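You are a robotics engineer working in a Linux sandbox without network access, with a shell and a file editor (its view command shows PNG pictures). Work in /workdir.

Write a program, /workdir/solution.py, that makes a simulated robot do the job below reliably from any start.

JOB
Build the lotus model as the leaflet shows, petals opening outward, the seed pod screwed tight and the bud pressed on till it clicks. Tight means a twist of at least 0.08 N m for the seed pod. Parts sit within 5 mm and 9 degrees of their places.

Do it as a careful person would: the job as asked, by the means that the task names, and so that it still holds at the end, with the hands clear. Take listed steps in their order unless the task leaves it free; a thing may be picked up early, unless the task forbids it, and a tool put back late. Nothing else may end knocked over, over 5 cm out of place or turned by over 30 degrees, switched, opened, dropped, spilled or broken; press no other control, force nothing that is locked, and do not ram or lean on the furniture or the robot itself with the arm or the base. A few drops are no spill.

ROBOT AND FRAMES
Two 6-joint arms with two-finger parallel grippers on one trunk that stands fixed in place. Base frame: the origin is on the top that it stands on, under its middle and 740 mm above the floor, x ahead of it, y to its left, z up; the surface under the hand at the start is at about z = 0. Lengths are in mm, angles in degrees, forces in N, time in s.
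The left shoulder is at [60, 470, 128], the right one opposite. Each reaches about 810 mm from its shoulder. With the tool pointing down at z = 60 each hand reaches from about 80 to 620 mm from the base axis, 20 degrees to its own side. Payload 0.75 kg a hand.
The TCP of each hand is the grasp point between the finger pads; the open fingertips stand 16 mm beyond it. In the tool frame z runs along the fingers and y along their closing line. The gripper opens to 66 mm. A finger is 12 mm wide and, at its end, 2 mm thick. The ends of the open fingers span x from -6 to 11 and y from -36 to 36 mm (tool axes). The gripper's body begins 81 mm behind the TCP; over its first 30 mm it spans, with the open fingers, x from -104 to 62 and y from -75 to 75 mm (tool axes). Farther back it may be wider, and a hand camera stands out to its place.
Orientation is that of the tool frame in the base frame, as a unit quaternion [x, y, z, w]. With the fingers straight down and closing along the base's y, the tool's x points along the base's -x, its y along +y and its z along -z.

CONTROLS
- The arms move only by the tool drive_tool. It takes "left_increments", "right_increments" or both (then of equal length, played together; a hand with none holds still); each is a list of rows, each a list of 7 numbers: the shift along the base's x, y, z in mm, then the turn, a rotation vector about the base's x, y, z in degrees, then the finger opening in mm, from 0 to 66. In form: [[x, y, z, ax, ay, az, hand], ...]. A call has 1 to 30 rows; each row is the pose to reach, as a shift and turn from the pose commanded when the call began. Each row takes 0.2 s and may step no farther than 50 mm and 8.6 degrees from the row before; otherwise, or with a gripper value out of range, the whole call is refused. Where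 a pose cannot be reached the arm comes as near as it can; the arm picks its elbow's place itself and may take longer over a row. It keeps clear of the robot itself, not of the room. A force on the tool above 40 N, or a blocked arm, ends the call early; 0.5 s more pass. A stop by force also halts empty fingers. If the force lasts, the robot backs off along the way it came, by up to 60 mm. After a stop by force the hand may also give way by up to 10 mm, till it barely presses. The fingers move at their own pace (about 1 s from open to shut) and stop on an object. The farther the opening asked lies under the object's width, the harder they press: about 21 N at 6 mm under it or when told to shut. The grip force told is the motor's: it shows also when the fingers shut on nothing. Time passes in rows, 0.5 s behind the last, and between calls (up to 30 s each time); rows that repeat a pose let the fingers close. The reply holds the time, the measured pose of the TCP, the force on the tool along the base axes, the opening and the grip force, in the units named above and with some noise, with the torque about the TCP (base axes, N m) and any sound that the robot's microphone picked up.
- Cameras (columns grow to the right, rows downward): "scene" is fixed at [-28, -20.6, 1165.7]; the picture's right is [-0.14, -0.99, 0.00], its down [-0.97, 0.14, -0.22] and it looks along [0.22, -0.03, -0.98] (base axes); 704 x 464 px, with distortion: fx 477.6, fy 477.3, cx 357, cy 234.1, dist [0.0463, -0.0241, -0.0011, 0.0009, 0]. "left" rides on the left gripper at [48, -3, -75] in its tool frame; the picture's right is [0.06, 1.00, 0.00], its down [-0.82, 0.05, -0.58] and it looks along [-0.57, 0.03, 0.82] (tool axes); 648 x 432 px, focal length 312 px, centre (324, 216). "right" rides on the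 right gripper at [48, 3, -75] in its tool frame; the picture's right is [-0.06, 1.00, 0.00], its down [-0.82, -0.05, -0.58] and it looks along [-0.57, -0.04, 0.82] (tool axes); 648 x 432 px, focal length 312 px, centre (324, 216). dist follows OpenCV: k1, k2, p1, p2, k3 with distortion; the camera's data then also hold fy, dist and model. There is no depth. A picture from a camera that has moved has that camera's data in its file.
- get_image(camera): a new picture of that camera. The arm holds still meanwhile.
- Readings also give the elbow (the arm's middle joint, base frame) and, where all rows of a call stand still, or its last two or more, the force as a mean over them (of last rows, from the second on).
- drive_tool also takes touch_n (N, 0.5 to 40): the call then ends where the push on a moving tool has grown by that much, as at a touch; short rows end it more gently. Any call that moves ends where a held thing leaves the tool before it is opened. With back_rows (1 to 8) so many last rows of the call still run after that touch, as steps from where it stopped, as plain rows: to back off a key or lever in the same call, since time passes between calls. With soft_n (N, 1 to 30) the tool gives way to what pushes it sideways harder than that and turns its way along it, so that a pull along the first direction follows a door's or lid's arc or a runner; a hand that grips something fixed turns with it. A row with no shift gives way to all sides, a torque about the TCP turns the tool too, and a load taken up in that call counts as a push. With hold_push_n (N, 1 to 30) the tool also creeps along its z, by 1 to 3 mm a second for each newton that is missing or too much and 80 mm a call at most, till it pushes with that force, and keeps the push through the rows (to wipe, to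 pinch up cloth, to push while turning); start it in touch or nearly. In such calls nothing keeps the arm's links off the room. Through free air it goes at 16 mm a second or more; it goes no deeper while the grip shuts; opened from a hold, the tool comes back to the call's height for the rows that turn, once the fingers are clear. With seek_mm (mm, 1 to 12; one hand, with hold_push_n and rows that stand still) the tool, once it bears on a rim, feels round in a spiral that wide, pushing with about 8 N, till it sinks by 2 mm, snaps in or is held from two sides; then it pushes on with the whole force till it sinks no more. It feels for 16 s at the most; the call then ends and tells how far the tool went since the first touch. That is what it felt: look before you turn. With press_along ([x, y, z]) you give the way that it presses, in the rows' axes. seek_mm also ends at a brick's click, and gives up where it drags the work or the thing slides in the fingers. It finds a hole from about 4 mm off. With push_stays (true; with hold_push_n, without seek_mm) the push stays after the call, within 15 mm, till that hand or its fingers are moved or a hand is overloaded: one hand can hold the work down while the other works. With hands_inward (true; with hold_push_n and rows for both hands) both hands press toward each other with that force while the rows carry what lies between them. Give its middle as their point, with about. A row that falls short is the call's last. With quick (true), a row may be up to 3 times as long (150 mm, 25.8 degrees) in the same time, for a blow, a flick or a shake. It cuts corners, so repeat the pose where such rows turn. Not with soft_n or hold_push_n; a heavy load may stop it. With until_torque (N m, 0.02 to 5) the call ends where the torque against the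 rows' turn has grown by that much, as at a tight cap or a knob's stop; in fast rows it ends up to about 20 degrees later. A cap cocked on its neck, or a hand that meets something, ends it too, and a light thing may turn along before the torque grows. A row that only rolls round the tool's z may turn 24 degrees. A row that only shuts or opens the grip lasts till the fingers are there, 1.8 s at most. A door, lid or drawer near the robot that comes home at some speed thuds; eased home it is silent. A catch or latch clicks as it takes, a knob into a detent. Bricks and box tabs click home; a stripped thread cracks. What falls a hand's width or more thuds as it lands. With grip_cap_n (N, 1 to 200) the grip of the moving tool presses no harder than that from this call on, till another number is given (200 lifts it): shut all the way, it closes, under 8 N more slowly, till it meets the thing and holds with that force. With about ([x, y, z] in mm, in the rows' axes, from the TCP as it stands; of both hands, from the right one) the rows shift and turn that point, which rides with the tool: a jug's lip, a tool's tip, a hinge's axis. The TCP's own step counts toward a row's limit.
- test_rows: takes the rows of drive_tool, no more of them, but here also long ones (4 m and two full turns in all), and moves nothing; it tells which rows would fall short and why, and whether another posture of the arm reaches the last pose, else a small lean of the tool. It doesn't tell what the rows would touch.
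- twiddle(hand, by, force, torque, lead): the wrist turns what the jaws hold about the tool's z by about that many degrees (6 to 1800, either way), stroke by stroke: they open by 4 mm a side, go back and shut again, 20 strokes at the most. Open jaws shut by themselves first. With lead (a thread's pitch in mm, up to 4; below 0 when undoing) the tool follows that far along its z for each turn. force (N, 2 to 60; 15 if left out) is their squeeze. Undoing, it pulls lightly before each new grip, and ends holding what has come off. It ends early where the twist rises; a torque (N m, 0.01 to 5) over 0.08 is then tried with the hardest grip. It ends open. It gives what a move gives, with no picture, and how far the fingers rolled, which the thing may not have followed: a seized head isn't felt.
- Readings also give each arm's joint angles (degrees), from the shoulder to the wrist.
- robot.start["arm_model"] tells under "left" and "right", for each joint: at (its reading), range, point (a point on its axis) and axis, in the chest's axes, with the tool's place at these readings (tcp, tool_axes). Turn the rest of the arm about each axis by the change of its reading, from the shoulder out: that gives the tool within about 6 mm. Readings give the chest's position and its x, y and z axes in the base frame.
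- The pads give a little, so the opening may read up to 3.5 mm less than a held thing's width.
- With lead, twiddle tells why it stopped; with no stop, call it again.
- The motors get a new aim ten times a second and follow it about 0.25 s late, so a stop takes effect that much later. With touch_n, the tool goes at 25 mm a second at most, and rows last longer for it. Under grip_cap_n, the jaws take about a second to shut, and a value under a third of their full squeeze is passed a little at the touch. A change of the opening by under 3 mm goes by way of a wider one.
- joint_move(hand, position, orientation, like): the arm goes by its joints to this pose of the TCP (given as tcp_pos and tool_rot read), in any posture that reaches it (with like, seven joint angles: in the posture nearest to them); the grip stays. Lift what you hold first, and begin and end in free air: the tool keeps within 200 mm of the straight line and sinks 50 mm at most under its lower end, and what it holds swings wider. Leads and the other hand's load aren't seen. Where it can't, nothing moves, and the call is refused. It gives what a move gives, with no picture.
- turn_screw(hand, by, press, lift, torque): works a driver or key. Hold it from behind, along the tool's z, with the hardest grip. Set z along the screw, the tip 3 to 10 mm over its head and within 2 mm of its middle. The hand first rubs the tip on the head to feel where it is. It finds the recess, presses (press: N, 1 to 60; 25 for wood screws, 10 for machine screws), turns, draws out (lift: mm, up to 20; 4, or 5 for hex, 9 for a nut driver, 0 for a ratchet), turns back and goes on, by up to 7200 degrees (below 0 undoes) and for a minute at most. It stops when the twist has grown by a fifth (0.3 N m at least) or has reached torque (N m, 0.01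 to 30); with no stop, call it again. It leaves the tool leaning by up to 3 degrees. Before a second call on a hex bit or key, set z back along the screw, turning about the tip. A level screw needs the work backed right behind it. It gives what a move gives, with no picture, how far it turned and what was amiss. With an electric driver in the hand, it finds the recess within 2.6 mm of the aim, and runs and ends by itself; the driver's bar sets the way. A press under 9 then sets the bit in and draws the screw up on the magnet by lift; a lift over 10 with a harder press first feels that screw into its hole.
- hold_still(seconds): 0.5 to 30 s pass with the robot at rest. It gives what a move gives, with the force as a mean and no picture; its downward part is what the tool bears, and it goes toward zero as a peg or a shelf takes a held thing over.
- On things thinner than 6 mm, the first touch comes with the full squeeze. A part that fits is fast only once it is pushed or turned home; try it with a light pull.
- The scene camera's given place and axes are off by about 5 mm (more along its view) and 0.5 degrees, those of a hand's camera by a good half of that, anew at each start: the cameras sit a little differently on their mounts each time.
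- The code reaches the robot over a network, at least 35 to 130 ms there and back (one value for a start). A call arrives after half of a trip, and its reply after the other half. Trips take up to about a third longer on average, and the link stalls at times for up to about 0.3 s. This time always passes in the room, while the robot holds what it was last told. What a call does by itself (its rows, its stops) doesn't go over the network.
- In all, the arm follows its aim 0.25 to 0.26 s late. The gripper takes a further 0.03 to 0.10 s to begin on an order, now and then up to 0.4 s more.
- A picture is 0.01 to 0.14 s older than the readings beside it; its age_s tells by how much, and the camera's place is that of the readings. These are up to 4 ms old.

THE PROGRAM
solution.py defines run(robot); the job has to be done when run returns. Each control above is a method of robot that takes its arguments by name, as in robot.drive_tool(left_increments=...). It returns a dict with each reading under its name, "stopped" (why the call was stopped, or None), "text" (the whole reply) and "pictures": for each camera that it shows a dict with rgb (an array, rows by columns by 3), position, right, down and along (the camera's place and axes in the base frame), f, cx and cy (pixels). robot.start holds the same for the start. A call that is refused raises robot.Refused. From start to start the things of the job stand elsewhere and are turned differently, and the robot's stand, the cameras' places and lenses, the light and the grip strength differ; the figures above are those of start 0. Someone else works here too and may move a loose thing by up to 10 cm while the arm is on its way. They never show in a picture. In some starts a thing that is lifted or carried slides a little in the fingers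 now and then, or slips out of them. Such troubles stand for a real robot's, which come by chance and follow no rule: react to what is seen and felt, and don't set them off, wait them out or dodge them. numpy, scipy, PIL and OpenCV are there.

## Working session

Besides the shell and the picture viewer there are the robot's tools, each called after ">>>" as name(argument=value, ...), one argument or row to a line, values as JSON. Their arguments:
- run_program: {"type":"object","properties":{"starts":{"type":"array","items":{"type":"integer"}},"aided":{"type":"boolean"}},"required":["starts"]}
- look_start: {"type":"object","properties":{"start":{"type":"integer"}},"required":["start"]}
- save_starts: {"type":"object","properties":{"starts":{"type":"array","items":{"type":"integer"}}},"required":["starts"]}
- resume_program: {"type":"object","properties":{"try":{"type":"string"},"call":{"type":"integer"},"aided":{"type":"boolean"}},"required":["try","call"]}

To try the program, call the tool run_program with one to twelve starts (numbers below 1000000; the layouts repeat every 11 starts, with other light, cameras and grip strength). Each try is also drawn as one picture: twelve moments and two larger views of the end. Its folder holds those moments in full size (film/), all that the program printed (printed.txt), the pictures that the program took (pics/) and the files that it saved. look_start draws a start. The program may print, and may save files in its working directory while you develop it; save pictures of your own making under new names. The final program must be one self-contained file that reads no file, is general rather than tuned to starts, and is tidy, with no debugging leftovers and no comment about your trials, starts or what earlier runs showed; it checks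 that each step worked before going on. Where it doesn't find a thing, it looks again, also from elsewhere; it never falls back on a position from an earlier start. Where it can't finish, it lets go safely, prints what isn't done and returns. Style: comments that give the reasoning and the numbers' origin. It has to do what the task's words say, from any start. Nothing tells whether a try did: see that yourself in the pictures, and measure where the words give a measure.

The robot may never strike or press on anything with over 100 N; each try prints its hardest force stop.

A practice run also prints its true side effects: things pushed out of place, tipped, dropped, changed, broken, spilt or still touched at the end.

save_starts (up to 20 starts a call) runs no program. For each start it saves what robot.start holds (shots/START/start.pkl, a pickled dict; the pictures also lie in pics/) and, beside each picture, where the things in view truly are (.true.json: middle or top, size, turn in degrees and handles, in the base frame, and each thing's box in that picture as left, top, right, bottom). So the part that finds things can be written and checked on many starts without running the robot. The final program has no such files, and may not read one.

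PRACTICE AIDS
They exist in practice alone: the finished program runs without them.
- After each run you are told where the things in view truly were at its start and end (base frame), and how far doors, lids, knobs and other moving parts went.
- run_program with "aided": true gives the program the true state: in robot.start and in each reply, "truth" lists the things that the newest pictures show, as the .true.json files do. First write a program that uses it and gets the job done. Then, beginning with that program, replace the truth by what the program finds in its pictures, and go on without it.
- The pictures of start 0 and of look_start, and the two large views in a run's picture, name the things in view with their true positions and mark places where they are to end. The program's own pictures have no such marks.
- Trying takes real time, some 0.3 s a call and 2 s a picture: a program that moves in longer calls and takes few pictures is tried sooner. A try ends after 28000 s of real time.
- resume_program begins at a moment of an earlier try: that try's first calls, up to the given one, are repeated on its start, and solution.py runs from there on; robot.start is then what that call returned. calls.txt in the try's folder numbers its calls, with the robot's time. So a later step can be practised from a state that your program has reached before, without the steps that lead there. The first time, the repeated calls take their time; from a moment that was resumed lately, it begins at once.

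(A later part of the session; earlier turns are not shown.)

```bash
cd /workdir; sed -n '/^# -* .*calib/,/^# -* the parts/p' solution.py | head -350
```

```text
# ---------------------------------------------------------------- pictures and calibration

class View:
    """A hand camera's picture.  Its true pose follows the arm's calibration."""

    def __init__(self, arm, picture):
        self.arm, self.joints = arm, arm.joints.copy()
        self.hands = {each: (each.joints.copy(), each.opening) for each in arm.link.arms}
        self.white = None
        self.shift = np.zeros(3)           # how far things seem displaced in it, against the other arm's pictures
        self.rgb = np.ascontiguousarray(picture["rgb"], np.uint8)
        axes = np.array([picture["right"], picture["down"], picture["along"]], float).T
        self.told = pose(picture["position"], Rotation.from_matrix(axes).as_matrix())
        self.f = picture["f"]
        self.centre = np.array([picture["cx"], picture["cy"]]) - 0.5      # pixel centres lie on whole numbers
        self.locate()

    def locate(self):
        self.tools = {arm: arm.tool_at(joints) for arm, (joints, _) in self.hands.items()}
        self.tool = self.tools[self.arm]
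        in_tool = inverse(chain(self.arm.shoulder, self.joints)[0]) @ self.told
        mount = self.arm.mount
        self.camera = self.tool @ pose(in_tool[:3, 3] + mount[:3, 3], mount[:3, :3] @ in_tool[:3, :3])
        self.eye = self.camera[:3, 3]

    def project(self, points):
        local = (np.asarray(points) - self.camera[:3, 3]) @ self.camera[:3, :3]
        depth = np.maximum(local[..., 2:], 1e-3)
        return self.f * local[..., :2] / depth + self.centre

    def rays(self, pixels):
        pixels = np.asarray(pixels, float)
        local = np.concatenate([(pixels - self.centre) / self.f, np.ones(pixels.shape[:-1] + (1,))], -1)
        return unit(local @ self.camera[:3, :3].T)

    def frames(self, points, border=3):
        """Which of the points fall inside the picture."""
        pixels = self.project(points)
        return np.all((pixels > border) & (pixels < np.array(self.rgb.shape[1::-1]) - 1 - border), axis=-1)

    def sample(self, pixels):
        pixels = np.asarray(pixels, np.float32)
        return cv2.remap(self.rgb, pixels[..., 0], pixels[..., 1], cv2.INTER_LINEAR, borderMode=cv2.BORDER_REPLICATE)


def feature_tracks(views):
    """SIFT features followed through the views, as (view index, track index, pixel) arrays."""
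    sift = cv2.SIFT_create(800, contrastThreshold=0.025, enable_precise_upscale=True)
    found = []
    for view in views:
        same = np.array([other.rgb.max(2) for other in views if other.arm is view.arm])
        fingers = cv2.dilate((np.percentile(same, 75, axis=0) < 85).astype(np.uint8), np.ones((11, 11), np.uint8))
        keys, codes = sift.detectAndCompute(cv2.cvtColor(view.rgb, cv2.COLOR_RGB2GRAY), 1 - fingers)
        codes = np.zeros((0, 128), np.float32) if codes is None else np.sqrt(codes / codes.sum(1, keepdims=True))
        found.append((np.array([key.pt for key in keys]).reshape(-1, 2), codes))
    parent = {}

    def root(node):
        while parent.setdefault(node, node) != node:
            parent[node] = parent[parent[node]]
            node = parent[node]
        return node

    for i, j in itertools.combinations(range(len(views)), 2):
        (pixels_i, codes_i), (pixels_j, codes_j) = found[i], found[j]
        if min(len(codes_i), len(codes_j)) < 20:
            continue
        distance = 2 - 2 * codes_i @ codes_j.T
        rows, nearest = np.arange(len(codes_i)), distance.argmin(1)
        best = distance[rows, nearest]
        mutual = distance.argmin(0)[nearest] == rows
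        distance[rows, nearest] = 9
        a = rows[mutual & (best < 0.55 * distance.min(1))]
        b = nearest[a]
        # The readings are good to some degrees, which rules out gross mismatches.
        ray_a, ray_b = views[i].rays(pixels_i[a]), views[j].rays(pixels_j[b])
        line = views[j].camera[:3, 3] - views[i].camera[:3, 3]
        plausible = np.abs(unit(np.cross(ray_a, ray_b)) @ line) < 55
        a, b = a[plausible], b[plausible]
        if len(a) < 16:
            continue
        _, inliers = cv2.findFundamentalMat(pixels_i[a], pixels_j[b], cv2.FM_RANSAC, 1.0, 0.99, 300)
        if inliers is not None and inliers.sum() >= 12:
            for m, n in zip(a[inliers.ravel() > 0], b[inliers.ravel() > 0]):
                parent[root((i, m))] = root((j, n))
    groups = {}
    for node in list(parent):
        groups.setdefault(root(node), []).append(node)
    tracks = []
    for nodes in groups.values():
        seen = [i for i, _ in nodes]
        nodes = [(i, m) for i, m in nodes if seen.count(i) == 1]
        if len(nodes) >= 3:
            tracks.append(nodes)
    if len(tracks) < 80:
        raise Failed("too few features to calibrate on")
    return (np.array([i for nodes in tracks for i, _ in nodes]),
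            np.array([k for k, nodes in enumerate(tracks) for _ in nodes]),
            np.array([found[i][0][m] for nodes in tracks for i, m in nodes]))


def crossing(eyes, rays, track, weight):
    """The point nearest to each track's rays, and how well they fix it."""
    across = (np.eye(3) - rays[:, :, None] * rays[:, None, :]) * weight[:, None, None]
    normal, target = np.zeros((track.max() + 1, 3, 3)), np.zeros((track.max() + 1, 3))
    np.add.at(normal, track, across)
    np.add.at(target, track, np.einsum("nij,nj->ni", across, eyes))
    return np.linalg.solve(normal + 1e-9 * np.eye(3), target[..., None])[..., 0], np.linalg.eigvalsh(normal)[:, 0]


# Expected size of an arm's errors: six joint offsets, the foot's shift and tilt, the camera's shift and turn.
ARM_SPREAD = np.r_[0.8, 0.8, 0.8, 2, 2, 3, [0.5] * 3, 0.4, 0.4, [2.5] * 3, [0.3] * 3]
VIEW_SPREAD = np.r_[[0.18] * 3, [0.03] * 3]      # what is left over in a single view


def arm_effects(view):
    """How the camera's pose (shift, turn) changes with each of the arm's errors."""
    arm, eye = view.arm, view.camera[:3, 3]
    _, axes, points = chain(arm.shoulder, view.joints + arm.offsets)
    tool_axes, none = view.tool[:3, :3].T, np.zeros((3, 3))
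    tilt = np.eye(3)[:2]
    return np.vstack([np.c_[np.cross(axes, eye - points) * RAD, axes], np.c_[np.eye(3), none],
                      np.c_[np.cross(tilt, eye - arm.shoulder) * RAD, tilt],
                      np.c_[tool_axes, none], np.c_[none, tool_axes]]).T


def adopt(errors, arms, views):
    for arm, own in zip(arms, errors.reshape(2, -1)):
        arm.offsets = own[:6].copy()
        arm.foot = pose(arm.shoulder + own[6:9], spin([*own[9:11], 0])) @ pose(-arm.shoulder)
        arm.mount = pose(own[11:14], spin(own[14:]))
    for view in views:
        view.locate()


def calibrate(arms, views):
    """Bundle adjustment in which the cameras' poses hang on the arms' errors.  Returns the 3D features."""
    count, size = len(views), len(ARM_SPREAD)
    errors, leftover = np.zeros(2 * size), np.zeros((count, 6))
    f, centre = views[0].f, views[0].centre
    adopt(errors, arms, views)
    which, track, pixels = feature_tracks(views)
    for tolerance in (25, 12, 6, 3, 2, 1.2, 0.8, 0.6, 0.5, 0.5):
        cameras = np.array([nudged(view.camera, rest) for view, rest in zip(views, leftover)])
        eyes, axes = cameras[which, :3, 3], cameras[which, :3, :3]
        rays = unit(np.einsum("nij,nj->ni", axes, np.c_[(pixels - centre) / f, np.ones(len(pixels))]))
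        good = np.ones(len(track), bool)
        for _ in range(2):
            points, firmness = crossing(eyes, rays, track, good + 1e-3)
            offset = points[track] - eyes
            local = np.einsum("nij,ni->nj", axes, offset)
            depth = np.maximum(local[:, 2:], 1)
            miss = f * local[:, :2] / depth + centre - pixels
            good = (firmness[track] > 0.03) & (depth[:, 0] > 60) & (np.linalg.norm(miss, axis=1) < 5 * tolerance)
        good &= np.bincount(track, good)[track] >= 3
        weight = good / 0.35 / np.sqrt(1 + (miss ** 2).sum(1) / tolerance ** 2) / max(1, tolerance / 2)
        lens = np.zeros((len(miss), 2, 3))
        lens[:, 0, 0] = lens[:, 1, 1] = f / depth[:, 0]
        lens[:, :, 2] = -f * local[:, :2] / depth ** 2
        by_point = np.einsum("nab,ncb->nac", lens, axes) * weight[:, None, None]
        by_camera = np.concatenate([-by_point, np.cross(by_point, offset[:, None]) * RAD], 2)
        rows, shape = np.arange(len(miss) + 1), 2 * len(miss)
        cam = sparse.bsr_matrix((by_camera, which, rows), shape=(shape, 6 * count)).tocsr()
        pnt = sparse.bsr_matrix((by_point, track, rows), shape=(shape, 3 * len(points))).tocsr()
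        blocks = np.tile(1e-6 * np.eye(3), (len(points), 1, 1))
        np.add.at(blocks, track, by_point.transpose(0, 2, 1) @ by_point)
        loose = sparse.bsr_matrix((np.linalg.inv(blocks), np.arange(len(points)), np.arange(len(points) + 1)))
        residual, mixed = (miss * weight[:, None]).ravel(), cam.T @ pnt
        normal = (cam.T @ cam - mixed @ loose @ mixed.T).toarray()          # the features are solved out
        slope = cam.T @ residual - mixed @ (loose @ (pnt.T @ residual))
        effects = np.zeros((count, 6, 2 * size))
        for k, view in enumerate(views):
            first = arms.index(view.arm) * size
            effects[k, :, first:first + size] = arm_effects(view)
        effects = np.c_[effects.reshape(6 * count, -1), np.eye(6 * count)]
        prior = 1 / np.r_[ARM_SPREAD, ARM_SPREAD, np.tile(VIEW_SPREAD, count)] ** 2
        step = -np.linalg.solve(effects.T @ normal @ effects + np.diag(prior),
                                effects.T @ slope + prior * np.r_[errors, leftover.ravel()])
        errors += step[:2 * size]
        leftover += step[2 * size:].reshape(-1, 6)
        adopt(errors, arms, views)
    if good.sum() < 300 or np.median(np.linalg.norm(miss[good], axis=1)) > 0.6:
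        adopt(0 * errors, arms, views)
        raise Failed("the calibration does not fit the pictures")
    return points[(np.bincount(track, good) >= 3) & (firmness > 0.1)]


# The survey, for the left arm and mirrored for the right: TCP, yaw, pitch, roll.  The views cover the
# table twice over and turn every wrist joint well, with the leaflet's print in most of them.
SURVEY = [((280, 450, 260), 105, 0, 0), ((390, 430, 280), 125, 0, 0),
          ((340, 470, 290), 0, -16, 0), ((430, 450, 270), 40, 12, 0), ((410, 420, 300), -30, 15, 15),
          ((470, 340, 270), -115, 5, 0), ((300, 330, 250), -55, 22, -20), ((270, 230, 250), 65, -5, 0),
          ((140, 230, 290), -5, -12, 0), ((260, 250, 300), -12, -4, 0), ((380, 200, 290), -12, 8, 0),
          ((360, 130, 240), -80, -3, 0), ((300, 60, 240), 30, 10, 0), ((240, 20, 240), 0, -3, 0),
          ((210, 150, 250), -90, 0, 0), ((250, 130, 230), -15, 40, 25), ((340, 130, 230), -30, 25, -25)]
HOME = ((300, 460, 300), 0, 0, 0)


def mirrored(arm, at, yaw, pitch, roll):
    return hand_pose(np.multiply(at, [1, arm.side, 1]), yaw * arm.side, pitch, roll * arm.side)


def survey(link, aside):
    """Each arm in turn photographs its half of the table, from its places shifted `aside`; the other one waits."""
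    moves = {}
    for arm in link.arms:
        home = arm.joints_for(mirrored(arm, *HOME))
        drawn_in = np.r_[arm.joints[0], home[1:5], arm.joints[5]]       # up and back before it swings
        moves[arm] = arm.aims_along(arm.paced([drawn_in, home]))
    link.drive(moves)
    views = []
    for arm in link.arms:
        for place in SURVEY:
            arm.follow([arm.joints_for(shifted(mirrored(arm, *place), aside))], rest=2)
            views.append(link.look(arm))
        arm.follow([arm.joints_for(mirrored(arm, *HOME))])
    return views


# ---------------------------------------------------------------- shapes and their outlines

def lathe(profile, sides=32, at=(0, 0), squash=1.0):
    """Rings of a turned piece, from its (radius, height) profile, bottom first."""
    radius, height = np.array(profile, float).T
    around = np.arange(sides) * 2 * math.pi / sides
    return np.stack([at[0] + np.outer(radius, np.cos(around)), at[1] + squash * np.outer(radius, np.sin(around)),
                     np.outer(height, np.ones(sides))], -1)


def prism(levels):
    """Rings of a piece whose cuts are rectangles, given as (z, x from, x to, y from, y to), bottom first."""
    rings = np.array([[(x1, y0, z), (x1, y1, z), (x0, y1, z), (x0, y0, z)] for z, x0, x1, y0, y1 in levels], float)
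    return capped(rings)


def capped(rings):
    return np.concatenate([rings[:1] * 0 + rings[0].mean(0), rings, rings[-1:] * 0 + rings[-1].mean(0)])


class Shape:
    """A part's surface as stacks of rings, with the outlines of its holes as marks."""

    def __init__(self, pieces, marks=(), back=None, blocky=False):
        self.marks = [np.asarray(mark, float) for mark in marks]
        self.blocks = (np.min(pieces, (1, 2)), np.max(pieces, (1, 2))) if blocky else None      # each piece's corners
        corners, ends, sides, first = [], [], [], 0
        for rings in pieces:
            after = np.roll(rings, -1, 1)
            corners.append(np.stack([rings[:-1], after[:-1], after[1:], rings[1:]], 2).reshape(-1, 4, 3))
            face = first + np.arange(len(corners[-1])).reshape(len(rings) - 1, -1)
            first += face.size
            ends += [np.stack([rings[1:-1], after[1:-1]], 2), np.stack([rings[:-1], rings[1:]], 2)]
            sides += [np.stack([face[:-1], face[1:]], 2), np.stack([np.roll(face, 1, 1), face], 2)]
        self.corners = np.concatenate(corners)
        self.middles = self.corners.mean(1)
        self.normals = unit(np.cross(self.corners[:, 2] - self.corners[:, 0], self.corners[:, 3] - self.corners[:, 1]))
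        self.ends = np.concatenate([part.reshape(-1, 2, 3) for part in ends])
        self.sides = np.concatenate([part.reshape(-1, 2) for part in sides])
        self.bisectors = unit(self.normals[self.sides].sum(1))
        self.sharp = np.einsum("ni,ni->n", *self.normals[self.sides.T]) < 0.5
        # On a thin part the edges of the back face hardly show beside the rim, so they are left out.
        area = np.linalg.norm(np.cross(*(self.corners[:, 2:] - self.corners[:, :2]).transpose(1, 0, 2)), axis=1)
        self.sides = np.take_along_axis(self.sides, np.argsort(area[self.sides], 1), 1)
        self.faint = self.sharp & (self.normals[self.sides[:, 1]] @ (np.zeros(3) if back is None else back) > 0.3)
        self.centre = (self.corners.min((0, 1)) + self.corners.max((0, 1))) / 2
        self.half = self.corners.max((0, 1)) - self.centre
        self.radius = np.linalg.norm(self.corners - self.centre, axis=2).max()

    def facing(self, eye):
        return np.einsum("ni,ni->n", self.normals, eye - self.middles) > 0

    def hides(self, eye, points):
        """Which of the points lie behind this shape, seen from the eye (all in the shape's frame)."""
        quads = self.corners[self.facing(eye)] - eye
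        rays, hidden = (points - eye).astype(np.float32), np.zeros(len(points), bool)
        for a, b, c in ((quads[:, 0], quads[:, 1], quads[:, 2]), (quads[:, 0], quads[:, 2], quads[:, 3])):
            walls = np.stack([np.cross(b, a), np.cross(c, b), np.cross(a, c)]).astype(np.float32)
            volume = np.einsum("ni,ni->n", walls[0], c)
            share = rays @ walls.transpose(0, 2, 1)
            hidden |= ((share.min(0) >= 0) & (share.sum(0) > volume) & (volume > 1e-3)).any(1)
        return hidden

    def outline(self, eye, spacing):
        """Points on the lines that show from the eye, each with the direction that leads off the part.

        Their kind is 0 for the contour, 1 for a sharp edge within it and 2 for the rim of a hole.
        """
        front = self.facing(eye)[self.sides]
        chosen = ((front[:, 0] != front[:, 1]) | (self.sharp & front[:, 0])) & ~(self.faint & front[:, 0])
        ends, outward, kind = [self.ends[chosen]], [self.bisectors[chosen]], [front[chosen].all(1).astype(int)]
        for mark in self.marks:
            if unit(eye - mark[0])[2] > 0.25:
                ends.append(np.stack([mark, np.roll(mark, -1, 0)], 1))
                outward.append(mark.mean(0) - ends[-1].mean(1))
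                kind.append(np.full(len(mark), 2))
        ends, outward, kind = np.concatenate(ends), np.concatenate(outward), np.concatenate(kind)
        across = np.cross(ends[:, 1] - ends[:, 0], unit(ends.mean(1) - eye))
        length = np.linalg.norm(across, axis=1)
        along = np.cumsum(length)
        stops = np.arange(spacing / 2, along[-1], spacing)
        edge = np.searchsorted(along, stops)
        share = ((along[edge] - stops) / length[edge])[:, None]
        points = ends[edge, 0] * share + ends[edge, 1] * (1 - share)
        across = unit(across[edge])
        across *= np.sign(np.einsum("ni,ni->n", across, outward[edge]))[:, None]
        shown = ~self.hides(eye, points + 0.35 * across + 1.5 * unit(eye - points))
        return points[shown], across[shown], kind[edge][shown]

    def probes(self):
        """Some thirty points spread over the surface."""
        points = self.skin(self.radius / 6)[0]
        return points[::max(1, len(points) // 30)]

    def tree(self):
        return cKDTree(self.skin(max(2.0, self.radius / 45))[0])

    @functools.lru_cache(None)
    def skin(self, spacing):
        """Points all over the surface, about that far apart, and their normals."""
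        points, normals = [], []
        for quad, normal in zip(self.corners, self.normals):
            a, b = (np.linspace(0, 1, 2 + int(max(norm(quad[i] - quad[j]), norm(quad[k] - quad[m])) * 2 / spacing))
                    for i, j, k, m in ((0, 1, 2, 3), (0, 3, 1, 2)))
            a, b = a[:, None, None], b[None, :, None]
            patch = (quad[0] * (1 - a) + quad[1] * a) * (1 - b) + (quad[3] * (1 - a) + quad[2] * a) * b
            points.append(patch.reshape(-1, 3))
            normals.append(np.tile(normal, (len(points[-1]), 1)))
        points, normals = np.concatenate(points), np.concatenate(normals)
        kept = np.unique(np.round(points / spacing), axis=0, return_index=True)[1]
        return points[kept], normals[kept]


# ---------------------------------------------------------------- the parts
```

>>> run_program(
  starts=[155,156,157,158,159,160,161,162,163,164,165],
)

```text
start 155: the program ran to its end; ended at 1707 s after 1026 calls; force stops 0; side effects: none; picture: runs/030_start155/film.png
truly, at the start (base frame, mm): blue pond base middle [315.0, 46.0, 13.0], turned -89.0 degrees; flower stem middle [415.0, 285.0, 66.0], turned -96.0 degrees; large petal middle [357.0, 527.0, 7.0], turned -68.0 degrees; large petal middle [368.0, 402.0, 25.0], turned 37.0 degrees; large petal middle [188.0, 388.0, 3.0], turned -119.0 degrees; large petal middle [552.0, 416.0, 3.0], turned -69.0 degrees; large petal middle [209.0, 496.0, 6.0], turned -29.0 degrees; large petal middle [123.0, 35.0, 3.0], turned -4.0 degrees; small petal middle [482.0, -39.0, 3.0], turned -34.0 degrees; small petal middle [326.0, -440.0, 3.0], turned -34.0 degrees; small petal middle [477.0, -198.0, 9.0], turned 154.0 degrees; small petal middle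 [425.0, -138.0, 32.0], turned 157.0 degrees; small petal middle [395.0, -241.0, 18.0], turned -102.0 degrees; yellow stamen ring middle [166.0, -320.0, 12.0], turned 25.0 degrees; bud stalk middle [441.0, -245.0, 84.0], turned -90.0 degrees; round lotus leaf middle [525.0, -287.0, 33.0], turned -95.0 degrees
truly, at the end (base frame, mm): blue pond base middle [315.0, 46.0, 13.0], turned -89.0 degrees; flower stem middle [326.0, 77.0, 64.0], turned 151.0 degrees; large petal middle [297.0, 25.0, 117.0], turned -119.0 degrees; large petal middle [295.0, 127.0, 117.0], turned 121.0 degrees; large petal middle [385.0, 78.0, 117.0], turned 1.0 degrees; large petal middle [266.0, 74.0, 117.0], turned -179.0 degrees; large petal middle [354.0, 129.0, 117.0], turned 61.0 degrees; large petal middle [357.0, 26.0, 117.0], turned -59.0 degrees; small petal middle [297.0, 60.0, 124.0], turned -149.0 degrees; small petal middle [356.0, 62.0, 124.0], turned -29.0 degrees; small petal middle [297.0, 93.0, 124.0], turned 151.0 degrees; small petal middle [327.0, 43.0, 124.0], turned -89.0 degrees; small petal middle [325.0, 110.0, 124.0], turned 91.0 degrees; small petal middle [354.0, 94.0, 124.0], turned 31.0 degrees; yellow stamen ring middle [325.0, 77.0, 112.0], turned 133.0 degrees; bud stalk middle [340.0, -32.0, 78.0], turned -81.0 degrees
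The lotus is built.

start 156: the program ran to its end; ended at 1933 s after 1118 calls; force stops 0; side effects: none; picture: runs/030_start156/film.png
truly, at the start (base frame, mm): blue pond base middle [307.0, -27.0, 13.0], turned -90.0 degrees; flower stem middle [183.0, -22.0, 58.0], turned -92.0 degrees; large petal middle [177.0, 359.0, 3.0], turned -17.0 degrees; large petal middle [287.0, 116.0, 11.0], turned -115.0 degrees; large petal middle [124.0, 161.0, 3.0], turned -10.0 degrees; large petal middle [432.0, 385.0, 11.0], turned 118.0 degrees; large petal middle [480.0, 97.0, 3.0], turned 93.0 degrees; large petal middle [164.0, 284.0, 3.0], turned -166.0 degrees; small petal middle [341.0, -516.0, 3.0], turned 82.0 degrees; small petal middle [288.0, -189.0, 11.0], turned -81.0 degrees; small petal middle [206.0, -460.0, 3.0], turned 85.0 degrees; small petal middle [278.0, -494.0, 3.0], turned -4.0 degrees; small petal middle [399.0, -358.0, 11.0], turned 87.0 degrees; small petal middle [492.0, -396.0, 7.0], turned -176.0 degrees; yellow stamen ring middle [98.0, -210.0, 12.0], turned -4.0 degrees; bud stalk middle [441.0, -345.0, 84.0], turned -90.0 degrees
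truly, at the end (base frame, mm): blue pond base middle [307.0, -27.0, 13.0], turned -90.0 degrees; flower stem middle [319.0, 3.0, 64.0], turned 150.0 degrees; large petal middle [348.0, 55.0, 117.0], turned 60.0 degrees; large petal middle [349.0, -48.0, 117.0], turned -60.0 degrees; large petal middle [289.0, 55.0, 117.0], turned 120.0 degrees; large petal middle [260.0, 3.0, 117.0], turned -180.0 degrees; large petal middle [289.0, -48.0, 117.0], turned -120.0 degrees; large petal middle [379.0, 3.0, 117.0], turned 0.0 degrees; small petal middle [290.0, 20.0, 124.0], turned 150.0 degrees; small petal middle [348.0, 19.0, 124.0], turned 30.0 degrees; small petal middle [319.0, -30.0, 124.0], turned -90.0 degrees; small petal middle [290.0, -14.0, 124.0], turned -150.0 degrees; small petal middle [348.0, -13.0, 124.0], turned -30.0 degrees; small petal middle [319.0, 37.0, 124.0], turned 90.0 degrees; yellow stamen ring middle [319.0, 3.0, 112.0], turned 134.0 degrees; bud stalk middle [330.0, -106.0, 78.0], turned -126.0 degrees
The lotus is built.

start 157: the program ran to its end; ended at 1682 s after 1039 calls; force stops 0; side effects: none; picture: runs/030_start157/film.png
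truly, at the start (base frame, mm): blue pond base middle [293.0, 44.0, 13.0], turned -87.0 degrees; flower stem middle [461.0, 124.0, 58.0], turned -115.0 degrees; large petal middle [209.0, 390.0, 7.0], turned 26.0 degrees; large petal middle [193.0, 282.0, 3.0], turned -74.0 degrees; large petal middle [365.0, 216.0, 11.0], turned -33.0 degrees; large petal middle [325.0, 556.0, 3.0], turned 107.0 degrees; large petal middle [340.0, 327.0, 18.0], turned 166.0 degrees; large petal middle [456.0, 538.0, 3.0], turned 70.0 degrees; small petal middle [461.0, 12.0, 3.0], turned 143.0 degrees; small petal middle [446.0, -401.0, 3.0], turned -158.0 degrees; small petal middle [249.0, -111.0, 11.0], turned -158.0 degrees; small petal middle [189.0, -247.0, 3.0], turned 78.0 degrees; small petal middle [435.0, -283.0, 11.0], turned -4.0 degrees; small petal middle [493.0, -278.0, 3.0], turned 100.0 degrees; yellow stamen ring middle [472.0, -52.0, 12.0], turned -151.0 degrees; bud stalk middle [441.0, -245.0, 84.0], turned -90.0 degrees
truly, at the end (base frame, mm): blue pond base middle [293.0, 44.0, 13.0], turned -87.0 degrees; flower stem middle [304.0, 75.0, 64.0], turned 153.0 degrees; large petal middle [364.0, 78.0, 117.0], turned 3.0 degrees; large petal middle [278.0, 21.0, 117.0], turned -117.0 degrees; large petal middle [337.0, 25.0, 117.0], turned -57.0 degrees; large petal middle [331.0, 128.0, 117.0], turned 63.0 degrees; large petal middle [245.0, 72.0, 117.0], turned -177.0 degrees; large petal middle [272.0, 124.0, 117.0], turned 123.0 degrees; small petal middle [335.0, 61.0, 124.0], turned -27.0 degrees; small petal middle [305.0, 41.0, 124.0], turned -87.0 degrees; small petal middle [275.0, 90.0, 124.0], turned 153.0 degrees; small petal middle [303.0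, 108.0, 124.0], turned 93.0 degrees; small petal middle [276.0, 57.0, 124.0], turned -147.0 degrees; small petal middle [332.0, 93.0, 124.0], turned 33.0 degrees; yellow stamen ring middle [304.0, 75.0, 112.0], turned -102.0 degrees; bud stalk middle [321.0, -34.0, 78.0], turned -74.0 degrees
The lotus is built.

start 158: the program ran to its end; ended at 1780 s after 1093 calls; force stops 0; side effects: none; picture: runs/030_start158/film.png
truly, at the start (base frame, mm): blue pond base middle [375.0, 80.0, 13.0], turned 176.0 degrees; flower stem middle [413.0, 233.0, 70.0], turned -90.0 degrees; large petal middle [324.0, 460.0, 11.0], turned 109.0 degrees; large petal middle [166.0, 239.0, 3.0], turned -129.0 degrees; large petal middle [320.0, 222.0, 11.0], turned -56.0 degrees; large petal middle [445.0, 459.0, 11.0], turned 73.0 degrees; large petal middle [165.0, 346.0, 3.0], turned 36.0 degrees; large petal middle [486.0, 308.0, 3.0], turned 65.0 degrees; small petal middle [367.0, -442.0, 3.0], turned 70.0 degrees; small petal middle [226.0, -236.0, 6.0], turned 106.0 degrees; small petal middle [435.0, -202.0, 11.0], turned -38.0 degrees; small petal middle [217.0, -57.0, 3.0], turned 159.0 degrees; small petal middle [220.0, -328.0, 6.0], turned 174.0 degrees; small petal middle [236.0, -131.0, 7.0], turned 58.0 degrees; yellow stamen ring middle [326.0, -201.0, 20.0], turned -126.0 degrees; bud stalk middle [441.0, -245.0, 84.0], turned -90.0 degrees
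truly, at the end (base frame, mm): blue pond base middle [375.0, 80.0, 13.0], turned 176.0 degrees; flower stem middle [404.0, 67.0, 64.0], turned 55.0 degrees; large petal middle [355.0, 101.0, 117.0], turned 145.0 degrees; large petal middle [453.0, 32.0, 117.0], turned -35.0 degrees; large petal middle [399.0, 7.0, 117.0], turned -95.0 degrees; large petal middle [350.0, 42.0, 117.0], turned -155.0 degrees; large petal middle [410.0, 126.0, 117.0], turned 85.0 degrees; large petal middle [458.0, 92.0, 117.0], turned 25.0 degrees; small petal middle [385.0, 39.0, 124.0], turned -125.0 degrees; small petal middle [437.0, 65.0, 124.0], turned -5.0 degrees; small petal middle [417.0, 36.0, 124.0], turned -65.0 degrees; small petal middle [423.0, 94.0, 124.0], turned 55.0 degrees; small petal middle [371.0, 70.0, 124.0], turned 175.0 degrees; small petal middle [390.0, 97.0, 124.0], turned 115.0 degrees; yellow stamen ring middle [404.0, 66.0, 112.0], turned -76.0 degrees; bud stalk middle [294.0, 61.0, 78.0], turned -41.0 degrees
The lotus is built.

start 159: the program ran to its end; ended at 1800 s after 1024 calls; force stops 0; side effects: none; picture: runs/030_start159/film.png
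truly, at the start (base frame, mm): blue pond base middle [274.0, 93.0, 13.0], turned 175.0 degrees; flower stem middle [463.0, 104.0, 58.0], turned 78.0 degrees; large petal middle [200.0, 555.0, 3.0], turned 62.0 degrees; large petal middle [412.0, 233.0, 31.0], turned 151.0 degrees; large petal middle [388.0, 321.0, 21.0], turned 0.0 degrees; large petal middle [490.0, 373.0, 6.0], turned -8.0 degrees; large petal middle [324.0, 589.0, 3.0], turned 33.0 degrees; small petal middle [217.0, -327.0, 3.0], turned 71.0 degrees; small petal middle [337.0, -406.0, 3.0], turned -5.0 degrees; small petal middle [187.0, -174.0, 3.0], turned 175.0 degrees; small petal middle [312.0, -72.0, 10.0], turned -133.0 degrees; small petal middle [488.0, -325.0, 6.0], turned -25.0 degrees; yellow stamen ring middle [523.0, -212.0, 12.0], turned 122.0 degrees; bud stalk middle [441.0, -245.0, 84.0], turned -90.0 degrees; round lotus leaf middle [413.0, -86.0, 41.0], turned -86.0 degrees; seed pod middle [336.0, 442.0, 24.0], turned 54.0 degrees
truly, at the end (base frame, mm): blue pond base middle [274.0, 93.0, 13.0], turned 175.0 degrees; flower stem middle [302.0, 79.0, 64.0], turned -125.0 degrees; large petal middle [254.0, 113.0, 117.0], turned 145.0 degrees; large petal middle [356.0, 104.0, 117.0], turned 25.0 degrees; large petal middle [249.0, 53.0, 117.0], turned -155.0 degrees; large petal middle [297.0, 20.0, 117.0], turned -95.0 degrees; large petal middle [351.0, 45.0, 117.0], turned -35.0 degrees; large petal middle [308.0, 138.0, 117.0], turned 85.0 degrees; small petal middle [289.0, 109.0, 124.0], turned 115.0 degrees; small petal middle [317.0, 49.0, 124.0], turned -65.0 degrees; small petal middle [336.0, 76.0, 124.0], turned -5.0 degrees; small petal middle [321.0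, 106.0, 124.0], turned 55.0 degrees; small petal middle [284.0, 52.0, 124.0], turned -125.0 degrees; small petal middle [269.0, 81.0, 124.0], turned 175.0 degrees; yellow stamen ring middle [302.0, 79.0, 112.0], turned 68.0 degrees; bud stalk middle [193.0, 74.0, 78.0], turned -13.0 degrees
The lotus is built.

start 160: the program ran to its end; ended at 1817 s after 1090 calls; force stops 0; side effects: none; picture: runs/030_start160/film.png
truly, at the start (base frame, mm): blue pond base middle [328.0, -40.0, 13.0], turned -90.0 degrees; flower stem middle [495.0, 368.0, 58.0], turned -153.0 degrees; large petal middle [187.0, 118.0, 3.0], turned -100.0 degrees; large petal middle [237.0, 455.0, 3.0], turned 179.0 degrees; large petal middle [433.0, 56.0, 3.0], turned -13.0 degrees; large petal middle [126.0, 299.0, 3.0], turned -23.0 degrees; large petal middle [409.0, 431.0, 6.0], turned 98.0 degrees; large petal middle [425.0, 257.0, 11.0], turned 83.0 degrees; small petal middle [448.0, -164.0, 9.0], turned -128.0 degrees; small petal middle [199.0, -77.0, 3.0], turned 148.0 degrees; small petal middle [341.0, -289.0, 11.0], turned -136.0 degrees; small petal middle [204.0, -334.0, 3.0], turned -77.0 degrees; small petal middle [449.0, -457.0, 10.0], turned -163.0 degrees; small petal middle [380.0, -500.0, 7.0], turned 109.0 degrees; yellow stamen ring middle [522.0, -313.0, 12.0], turned -90.0 degrees; bud stalk middle [441.0, -345.0, 84.0], turned -90.0 degrees
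truly, at the end (base frame, mm): blue pond base middle [328.0, -41.0, 13.0], turned -90.0 degrees; flower stem middle [341.0, -11.0, 64.0], turned 90.0 degrees; large petal middle [311.0, -63.0, 117.0], turned -120.0 degrees; large petal middle [400.0, -11.0, 117.0], turned 0.0 degrees; large petal middle [370.0, -63.0, 117.0], turned -60.0 degrees; large petal middle [310.0, 40.0, 117.0], turned 120.0 degrees; large petal middle [281.0, -11.0, 117.0], turned -180.0 degrees; large petal middle [370.0, 40.0, 117.0], turned 60.0 degrees; small petal middle [341.0, -44.0, 124.0], turned -90.0 degrees; small petal middle [312.0, 5.0, 124.0], turned 150.0 degrees; small petal middle [369.0, -28.0, 124.0], turned -30.0 degrees; small petal middle [312.0, -28.0, 124.0], turned -150.0 degrees; small petal middle [369.0, 6.0, 124.0], turned 30.0 degrees; small petal middle [340.0, 22.0, 124.0], turned 90.0 degrees; yellow stamen ring middle [341.0, -11.0, 112.0], turned -63.0 degrees; bud stalk middle [352.0, -120.0, 78.0], turned -128.0 degrees
The lotus is built.

start 161: the program ran to its end; ended at 1748 s after 1013 calls; force stops 0; side effects: none; picture: runs/030_start161/film.png
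truly, at the start (base frame, mm): blue pond base middle [393.0, 66.0, 13.0], turned -3.0 degrees; flower stem middle [413.0, 233.0, 70.0], turned -90.0 degrees; large petal middle [530.0, 561.0, 3.0], turned 119.0 degrees; large petal middle [531.0, 376.0, 3.0], turned 134.0 degrees; large petal middle [337.0, 201.0, 10.0], turned -101.0 degrees; large petal middle [334.0, 601.0, 3.0], turned 75.0 degrees; large petal middle [396.0, 349.0, 18.0], turned 19.0 degrees; large petal middle [200.0, 380.0, 3.0], turned -120.0 degrees; small petal middle [313.0, -240.0, 11.0], turned -88.0 degrees; small petal middle [226.0, 48.0, 3.0], turned 122.0 degrees; small petal middle [498.0, -225.0, 6.0], turned -169.0 degrees; small petal middle [333.0, -166.0, 11.0], turned -179.0 degrees; small petal middle [212.0, -369.0, 6.0], turned 29.0 degrees; small petal middle [198.0, -201.0, 3.0], turned -61.0 degrees; yellow stamen ring middle [231.0, -290.0, 16.0], turned 21.0 degrees; bud stalk middle [441.0, -245.0, 84.0], turned -90.0 degrees
truly, at the end (base frame, mm): blue pond base middle [393.0, 66.0, 13.0], turned -3.0 degrees; flower stem middle [363.0, 80.0, 64.0], turned -123.0 degrees; large petal middle [313.0, 112.0, 117.0], turned 147.0 degrees; large petal middle [367.0, 139.0, 117.0], turned 87.0 degrees; large petal middle [359.0, 21.0, 117.0], turned -93.0 degrees; large petal middle [310.0, 53.0, 117.0], turned -153.0 degrees; large petal middle [413.0, 47.0, 117.0], turned -33.0 degrees; large petal middle [416.0, 107.0, 117.0], turned 27.0 degrees; small petal middle [378.0, 50.0, 124.0], turned -63.0 degrees; small petal middle [345.0, 52.0, 124.0], turned -123.0 degrees; small petal middle [381.0, 108.0, 124.0], turned 57.0 degrees; small petal middle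 [348.0, 110.0, 124.0], turned 117.0 degrees; small petal middle [396.0, 78.0, 124.0], turned -3.0 degrees; small petal middle [330.0, 81.0, 124.0], turned 177.0 degrees; yellow stamen ring middle [363.0, 80.0, 112.0], turned -61.0 degrees; bud stalk middle [473.0, 87.0, 78.0], turned -126.0 degrees
The lotus is built.

start 162: the program ran to its end; ended at 1662 s after 992 calls; force stops 0; side effects: none; picture: runs/030_start162/film.png
truly, at the start (base frame, mm): blue pond base middle [375.0, 59.0, 13.0], turned -19.0 degrees; flower stem middle [454.0, 504.0, 58.0], turned -89.0 degrees; large petal middle [341.0, 593.0, 3.0], turned -58.0 degrees; large petal middle [300.0, 386.0, 41.0], turned 0.0 degrees; large petal middle [330.0, 277.0, 11.0], turned -85.0 degrees; large petal middle [197.0, 283.0, 3.0], turned -127.0 degrees; large petal middle [201.0, 376.0, 3.0], turned -154.0 degrees; large petal middle [459.0, 222.0, 9.0], turned -135.0 degrees; small petal middle [203.0, 68.0, 3.0], turned -23.0 degrees; small petal middle [212.0, -286.0, 3.0], turned -55.0 degrees; small petal middle [402.0, -93.0, 12.0], turned -26.0 degrees; small petal middle [387.0, -396.0, 8.0], turned 72.0 degrees; small petal middle [272.0, -400.0, 3.0], turned -34.0 degrees; small petal middle [393.0, -290.0, 19.0], turned 105.0 degrees; yellow stamen ring middle [593.0, -286.0, 12.0], turned -87.0 degrees; bud stalk middle [441.0, -245.0, 84.0], turned -90.0 degrees
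truly, at the end (base frame, mm): blue pond base middle [375.0, 59.0, 13.0], turned -19.0 degrees; flower stem middle [351.0, 81.0, 64.0], turned -80.0 degrees; large petal middle [370.0, 137.0, 117.0], turned 70.0 degrees; large petal middle [292.0, 70.0, 117.0], turned -170.0 degrees; large petal middle [331.0, 25.0, 117.0], turned -110.0 degrees; large petal middle [312.0, 126.0, 117.0], turned 130.0 degrees; large petal middle [409.0, 92.0, 117.0], turned 10.0 degrees; large petal middle [389.0, 35.0, 117.0], turned -50.0 degrees; small petal middle [325.0, 59.0, 124.0], turned -140.0 degrees; small petal middle [345.0, 113.0, 124.0], turned 100.0 degrees; small petal middle [382.0, 70.0, 124.0], turned -20.0 degrees; small petal middle [319.0, 92.0, 124.0], turned 160.0 degrees; small petal middle [376.0, 102.0, 124.0], turned 40.0 degrees; small petal middle [355.0, 48.0, 124.0], turned -79.0 degrees; yellow stamen ring middle [350.0, 81.0, 112.0], turned -73.0 degrees; bud stalk middle [457.0, 56.0, 78.0], turned -119.0 degrees
The lotus is built.

start 163: the program ran to its end; ended at 1687 s after 1031 calls; force stops 0; side effects: none; picture: runs/030_start163/film.png
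truly, at the start (base frame, mm): blue pond base middle [340.0, -36.0, 13.0], turned -91.0 degrees; flower stem middle [512.0, 284.0, 58.0], turned -164.0 degrees; large petal middle [187.0, 214.0, 3.0], turned 82.0 degrees; large petal middle [298.0, 143.0, 11.0], turned -7.0 degrees; large petal middle [232.0, 395.0, 4.0], turned -105.0 degrees; large petal middle [601.0, 328.0, 3.0], turned -84.0 degrees; large petal middle [178.0, 107.0, 3.0], turned 103.0 degrees; large petal middle [418.0, 263.0, 11.0], turned 50.0 degrees; small petal middle [276.0, -237.0, 11.0], turned 144.0 degrees; small petal middle [314.0, -157.0, 21.0], turned 65.0 degrees; small petal middle [503.0, -346.0, 3.0], turned -5.0 degrees; small petal middle [339.0, -532.0, 3.0], turned 33.0 degrees; small petal middle [222.0, -434.0, 3.0], turned -90.0 degrees; yellow stamen ring middle [567.0, -321.0, 12.0], turned 157.0 degrees; bud stalk middle [441.0, -345.0, 84.0], turned -90.0 degrees; round lotus leaf middle [411.0, -227.0, 45.0], turned -90.0 degrees
truly, at the end (base frame, mm): blue pond base middle [328.0, -19.0, 13.0], turned -83.0 degrees; flower stem middle [336.0, 12.0, 64.0], turned 98.0 degrees; large petal middle [314.0, -43.0, 117.0], turned -112.0 degrees; large petal middle [373.0, -35.0, 117.0], turned -52.0 degrees; large petal middle [359.0, 67.0, 117.0], turned 68.0 degrees; large petal middle [395.0, 20.0, 117.0], turned 8.0 degrees; large petal middle [277.0, 4.0, 117.0], turned -172.0 degrees; large petal middle [300.0, 59.0, 117.0], turned 128.0 degrees; small petal middle [362.0, 32.0, 124.0], turned 38.0 degrees; small petal middle [367.0, -1.0, 124.0], turned -22.0 degrees; small petal middle [305.0, 25.0, 124.0], turned 158.0 degrees; small petal middle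 [332.0, 45.0, 124.0], turned 98.0 degrees; small petal middle [341.0, -21.0, 124.0], turned -82.0 degrees; small petal middle [310.0, -9.0, 124.0], turned -142.0 degrees; bud stalk middle [361.0, -95.0, 78.0], turned -117.0 degrees; round lotus leaf middle [286.0, -59.0, 39.0], turned -164.0 degrees
The lotus is built.

start 164: the program ran to its end; ended at 1970 s after 1124 calls; force stops 0; side effects: none; picture: runs/030_start164/film.png
truly, at the start (base frame, mm): blue pond base middle [355.0, 0.0, 13.0], turned -87.0 degrees; flower stem middle [368.0, 186.0, 66.0], turned -172.0 degrees; large petal middle [592.0, 357.0, 3.0], turned 114.0 degrees; large petal middle [299.0, 364.0, 12.0], turned -92.0 degrees; large petal middle [221.0, 47.0, 3.0], turned 99.0 degrees; large petal middle [487.0, 518.0, 3.0], turned 159.0 degrees; large petal middle [471.0, 360.0, 9.0], turned 125.0 degrees; large petal middle [263.0, 154.0, 11.0], turned -122.0 degrees; small petal middle [321.0, -280.0, 13.0], turned 112.0 degrees; small petal middle [183.0, -160.0, 3.0], turned 66.0 degrees; small petal middle [446.0, -465.0, 3.0], turned -85.0 degrees; small petal middle [490.0, -56.0, 3.0], turned 143.0 degrees; small petal middle [295.0, -223.0, 11.0], turned -134.0 degrees; small petal middle [212.0, -227.0, 7.0], turned 2.0 degrees; yellow stamen ring middle [188.0, -327.0, 12.0], turned -77.0 degrees; bud stalk middle [441.0, -295.0, 84.0], turned -90.0 degrees
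truly, at the end (base frame, mm): blue pond base middle [355.0, 0.0, 13.0], turned -87.0 degrees; flower stem middle [365.0, 31.0, 64.0], turned -147.0 degrees; large petal middle [333.0, 81.0, 117.0], turned 123.0 degrees; large petal middle [425.0, 34.0, 117.0], turned 3.0 degrees; large petal middle [398.0, -19.0, 117.0], turned -57.0 degrees; large petal middle [392.0, 84.0, 117.0], turned 63.0 degrees; large petal middle [306.0, 27.0, 117.0], turned -177.0 degrees; large petal middle [339.0, -22.0, 117.0], turned -117.0 degrees; small petal middle [368.0, -2.0, 124.0], turned -87.0 degrees; small petal middle [336.0, 46.0, 124.0], turned 153.0 degrees; small petal middle [393.0, 49.0, 124.0], turned 33.0 degrees; small petal middle [395.0, 16.0, 124.0], turned -27.0 degrees; small petal middle [338.0, 13.0, 124.0], turned -147.0 degrees; small petal middle [363.0, 64.0, 124.0], turned 93.0 degrees; yellow stamen ring middle [365.0, 31.0, 112.0], turned 176.0 degrees; bud stalk middle [384.0, -77.0, 78.0], turned -82.0 degrees
The lotus is built.

start 165: the program ran to its end; ended at 1745 s after 1038 calls; force stops 0; side effects: none; picture: runs/030_start165/film.png
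truly, at the start (base frame, mm): blue pond base middle [216.0, -109.0, 13.0], turned 16.0 degrees; flower stem middle [363.0, 83.0, 70.0], turned -90.0 degrees; large petal middle [179.0, 48.0, 7.0], turned 43.0 degrees; large petal middle [496.0, 258.0, 3.0], turned -68.0 degrees; large petal middle [315.0, 163.0, 25.0], turned -19.0 degrees; large petal middle [420.0, 359.0, 3.0], turned 1.0 degrees; large petal middle [56.0, 322.0, 3.0], turned 43.0 degrees; large petal middle [150.0, 143.0, 3.0], turned 65.0 degrees; small petal middle [394.0, -452.0, 10.0], turned -171.0 degrees; small petal middle [450.0, -350.0, 3.0], turned 29.0 degrees; small petal middle [226.0, -535.0, 5.0], turned 142.0 degrees; small petal middle [291.0, -498.0, 19.0], turned -112.0 degrees; small petal middle [281.0, -593.0, 3.0], turned -42.0 degrees; small petal middle [356.0, -574.0, 3.0], turned 142.0 degrees; yellow stamen ring middle [300.0, -332.0, 20.0], turned 25.0 degrees; bud stalk middle [391.0, -395.0, 84.0], turned -90.0 degrees
truly, at the end (base frame, mm): blue pond base middle [216.0, -109.0, 13.0], turned 16.0 degrees; flower stem middle [184.0, -106.0, 64.0], turned 136.0 degrees; large petal middle [201.0, -163.0, 117.0], turned -74.0 degrees; large petal middle [142.0, -148.0, 117.0], turned -134.0 degrees; large petal middle [126.0, -91.0, 117.0], turned 166.0 degrees; large petal middle [225.0, -63.0, 117.0], turned 46.0 degrees; large petal middle [167.0, -49.0, 117.0], turned 106.0 degrees; large petal middle [242.0, -120.0, 117.0], turned -14.0 degrees; small petal middle [160.0, -83.0, 124.0], turned 136.0 degrees; small petal middle [152.0, -115.0, 124.0], turned -164.0 degrees; small petal middle [208.0, -128.0, 124.0], turned -44.0 degrees; small petal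 middle [192.0, -73.0, 124.0], turned 76.0 degrees; small petal middle [176.0, -138.0, 124.0], turned -104.0 degrees; small petal middle [216.0, -96.0, 124.0], turned 16.0 degrees; yellow stamen ring middle [184.0, -106.0, 112.0], turned -82.0 degrees; bud stalk middle [286.0, -64.0, 78.0], turned -80.0 degrees
The lotus is built.
```

```bash
cd /workdir; cmp solution.py exp/final029.py && echo "solution is the final build"; cmp solution.py runs/030_start155/solution.py && echo "same as tried"; ls runs/030_start155; for s in $(seq 155 165); do d=runs/030_start$s; echo "$s: $(cat $d/printed.txt | tr '\n' ' ') twiddles $(grep -c twiddle $d/calls.txt) pics $(ls $d/pics/*.png | wc -l)"; done; cut -d' ' -f4- runs/030_start*/calls.txt | sort | uniq -c | sort -rn | head -20; ls runs/030_start155/pics | sort -n | tail -24 | tr '\n' ' '; cat runs/030_start155/pics/$(ls runs/030_start155/pics | sort -n | grep json | tail -1)
```

```text
solution is the final build
same as tried
calls.txt
film
film.png
pics
printed.txt
solution.py
155: The lotus is built.  twiddles 1 pics 362
156: The lotus is built.  twiddles 1 pics 379
157: The lotus is built.  twiddles 1 pics 371
158: The lotus is built.  twiddles 1 pics 370
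159: The lotus is built.  twiddles 1 pics 355
160: The lotus is built.  twiddles 1 pics 394
161: The lotus is built.  twiddles 1 pics 353
162: The lotus is built.  twiddles 1 pics 356
163: The lotus is built.  twiddles 1 pics 368
164: The lotus is built.  twiddles 1 pics 381
165: The lotus is built.  twiddles 1 pics 359
   7562 drive_tool
   4015 get_image
     11 twiddle
1062_right.json 1062_right.png 1064_left.json 1064_left.png 1065_right.json 1065_right.png 1067_left.json 1067_left.png 1068_right.json 1068_right.png 1073_left.json 1073_left.png 1074_right.json 1074_right.png 1077_left.json 1077_left.png 1079_left.json 1079_left.png 1081_left.json 1081_left.png 1083_left.json 1083_left.png 1085_left.json 1085_left.png {"position": [125.0, -0.2, 294.4], "right": [-0.2969, 0.9545, 0.0253], "down": [0.5019, 0.1334, 0.8546], "along": [0.8124, 0.2664, -0.5187], "f": 312.3, "cx": 324.0, "cy": 216.0, "age_s": 0.041}
```

```bash
cd /workdir; export OMP_NUM_THREADS=1; cat > exp/endviews.py <<'EOF'
import glob, os, json, cv2, numpy as np
rows=[]
for s in range(155,166):
    d='/workdir/runs/030_start%d/pics'%s
    fs=sorted(glob.glob(d+'/*.png'), key=lambda f:int(os.path.basename(f).split('_')[0]))[-5:]
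    row=[]
    for f in fs:
        im=cv2.imread(f)[0:330,110:540].copy()
        cv2.putText(im,'%d %s'%(s,os.path.basename(f)[:-4]),(4,18),0,0.55,(0,0,255),2)
        row.append(cv2.resize(im,None,fx=0.9,fy=0.9,interpolation=cv2.INTER_AREA))
    rows.append(np.hstack(row))
cv2.imwrite('/workdir/v/end_a.png',np.vstack(rows[:4]))
cv2.imwrite('/workdir/v/end_b.png',np.vstack(rows[4:8]))
cv2.imwrite('/workdir/v/end_c.png',np.vstack(rows[8:]))
EOF
python3 exp/endviews.py
```

```text
(no output)
```

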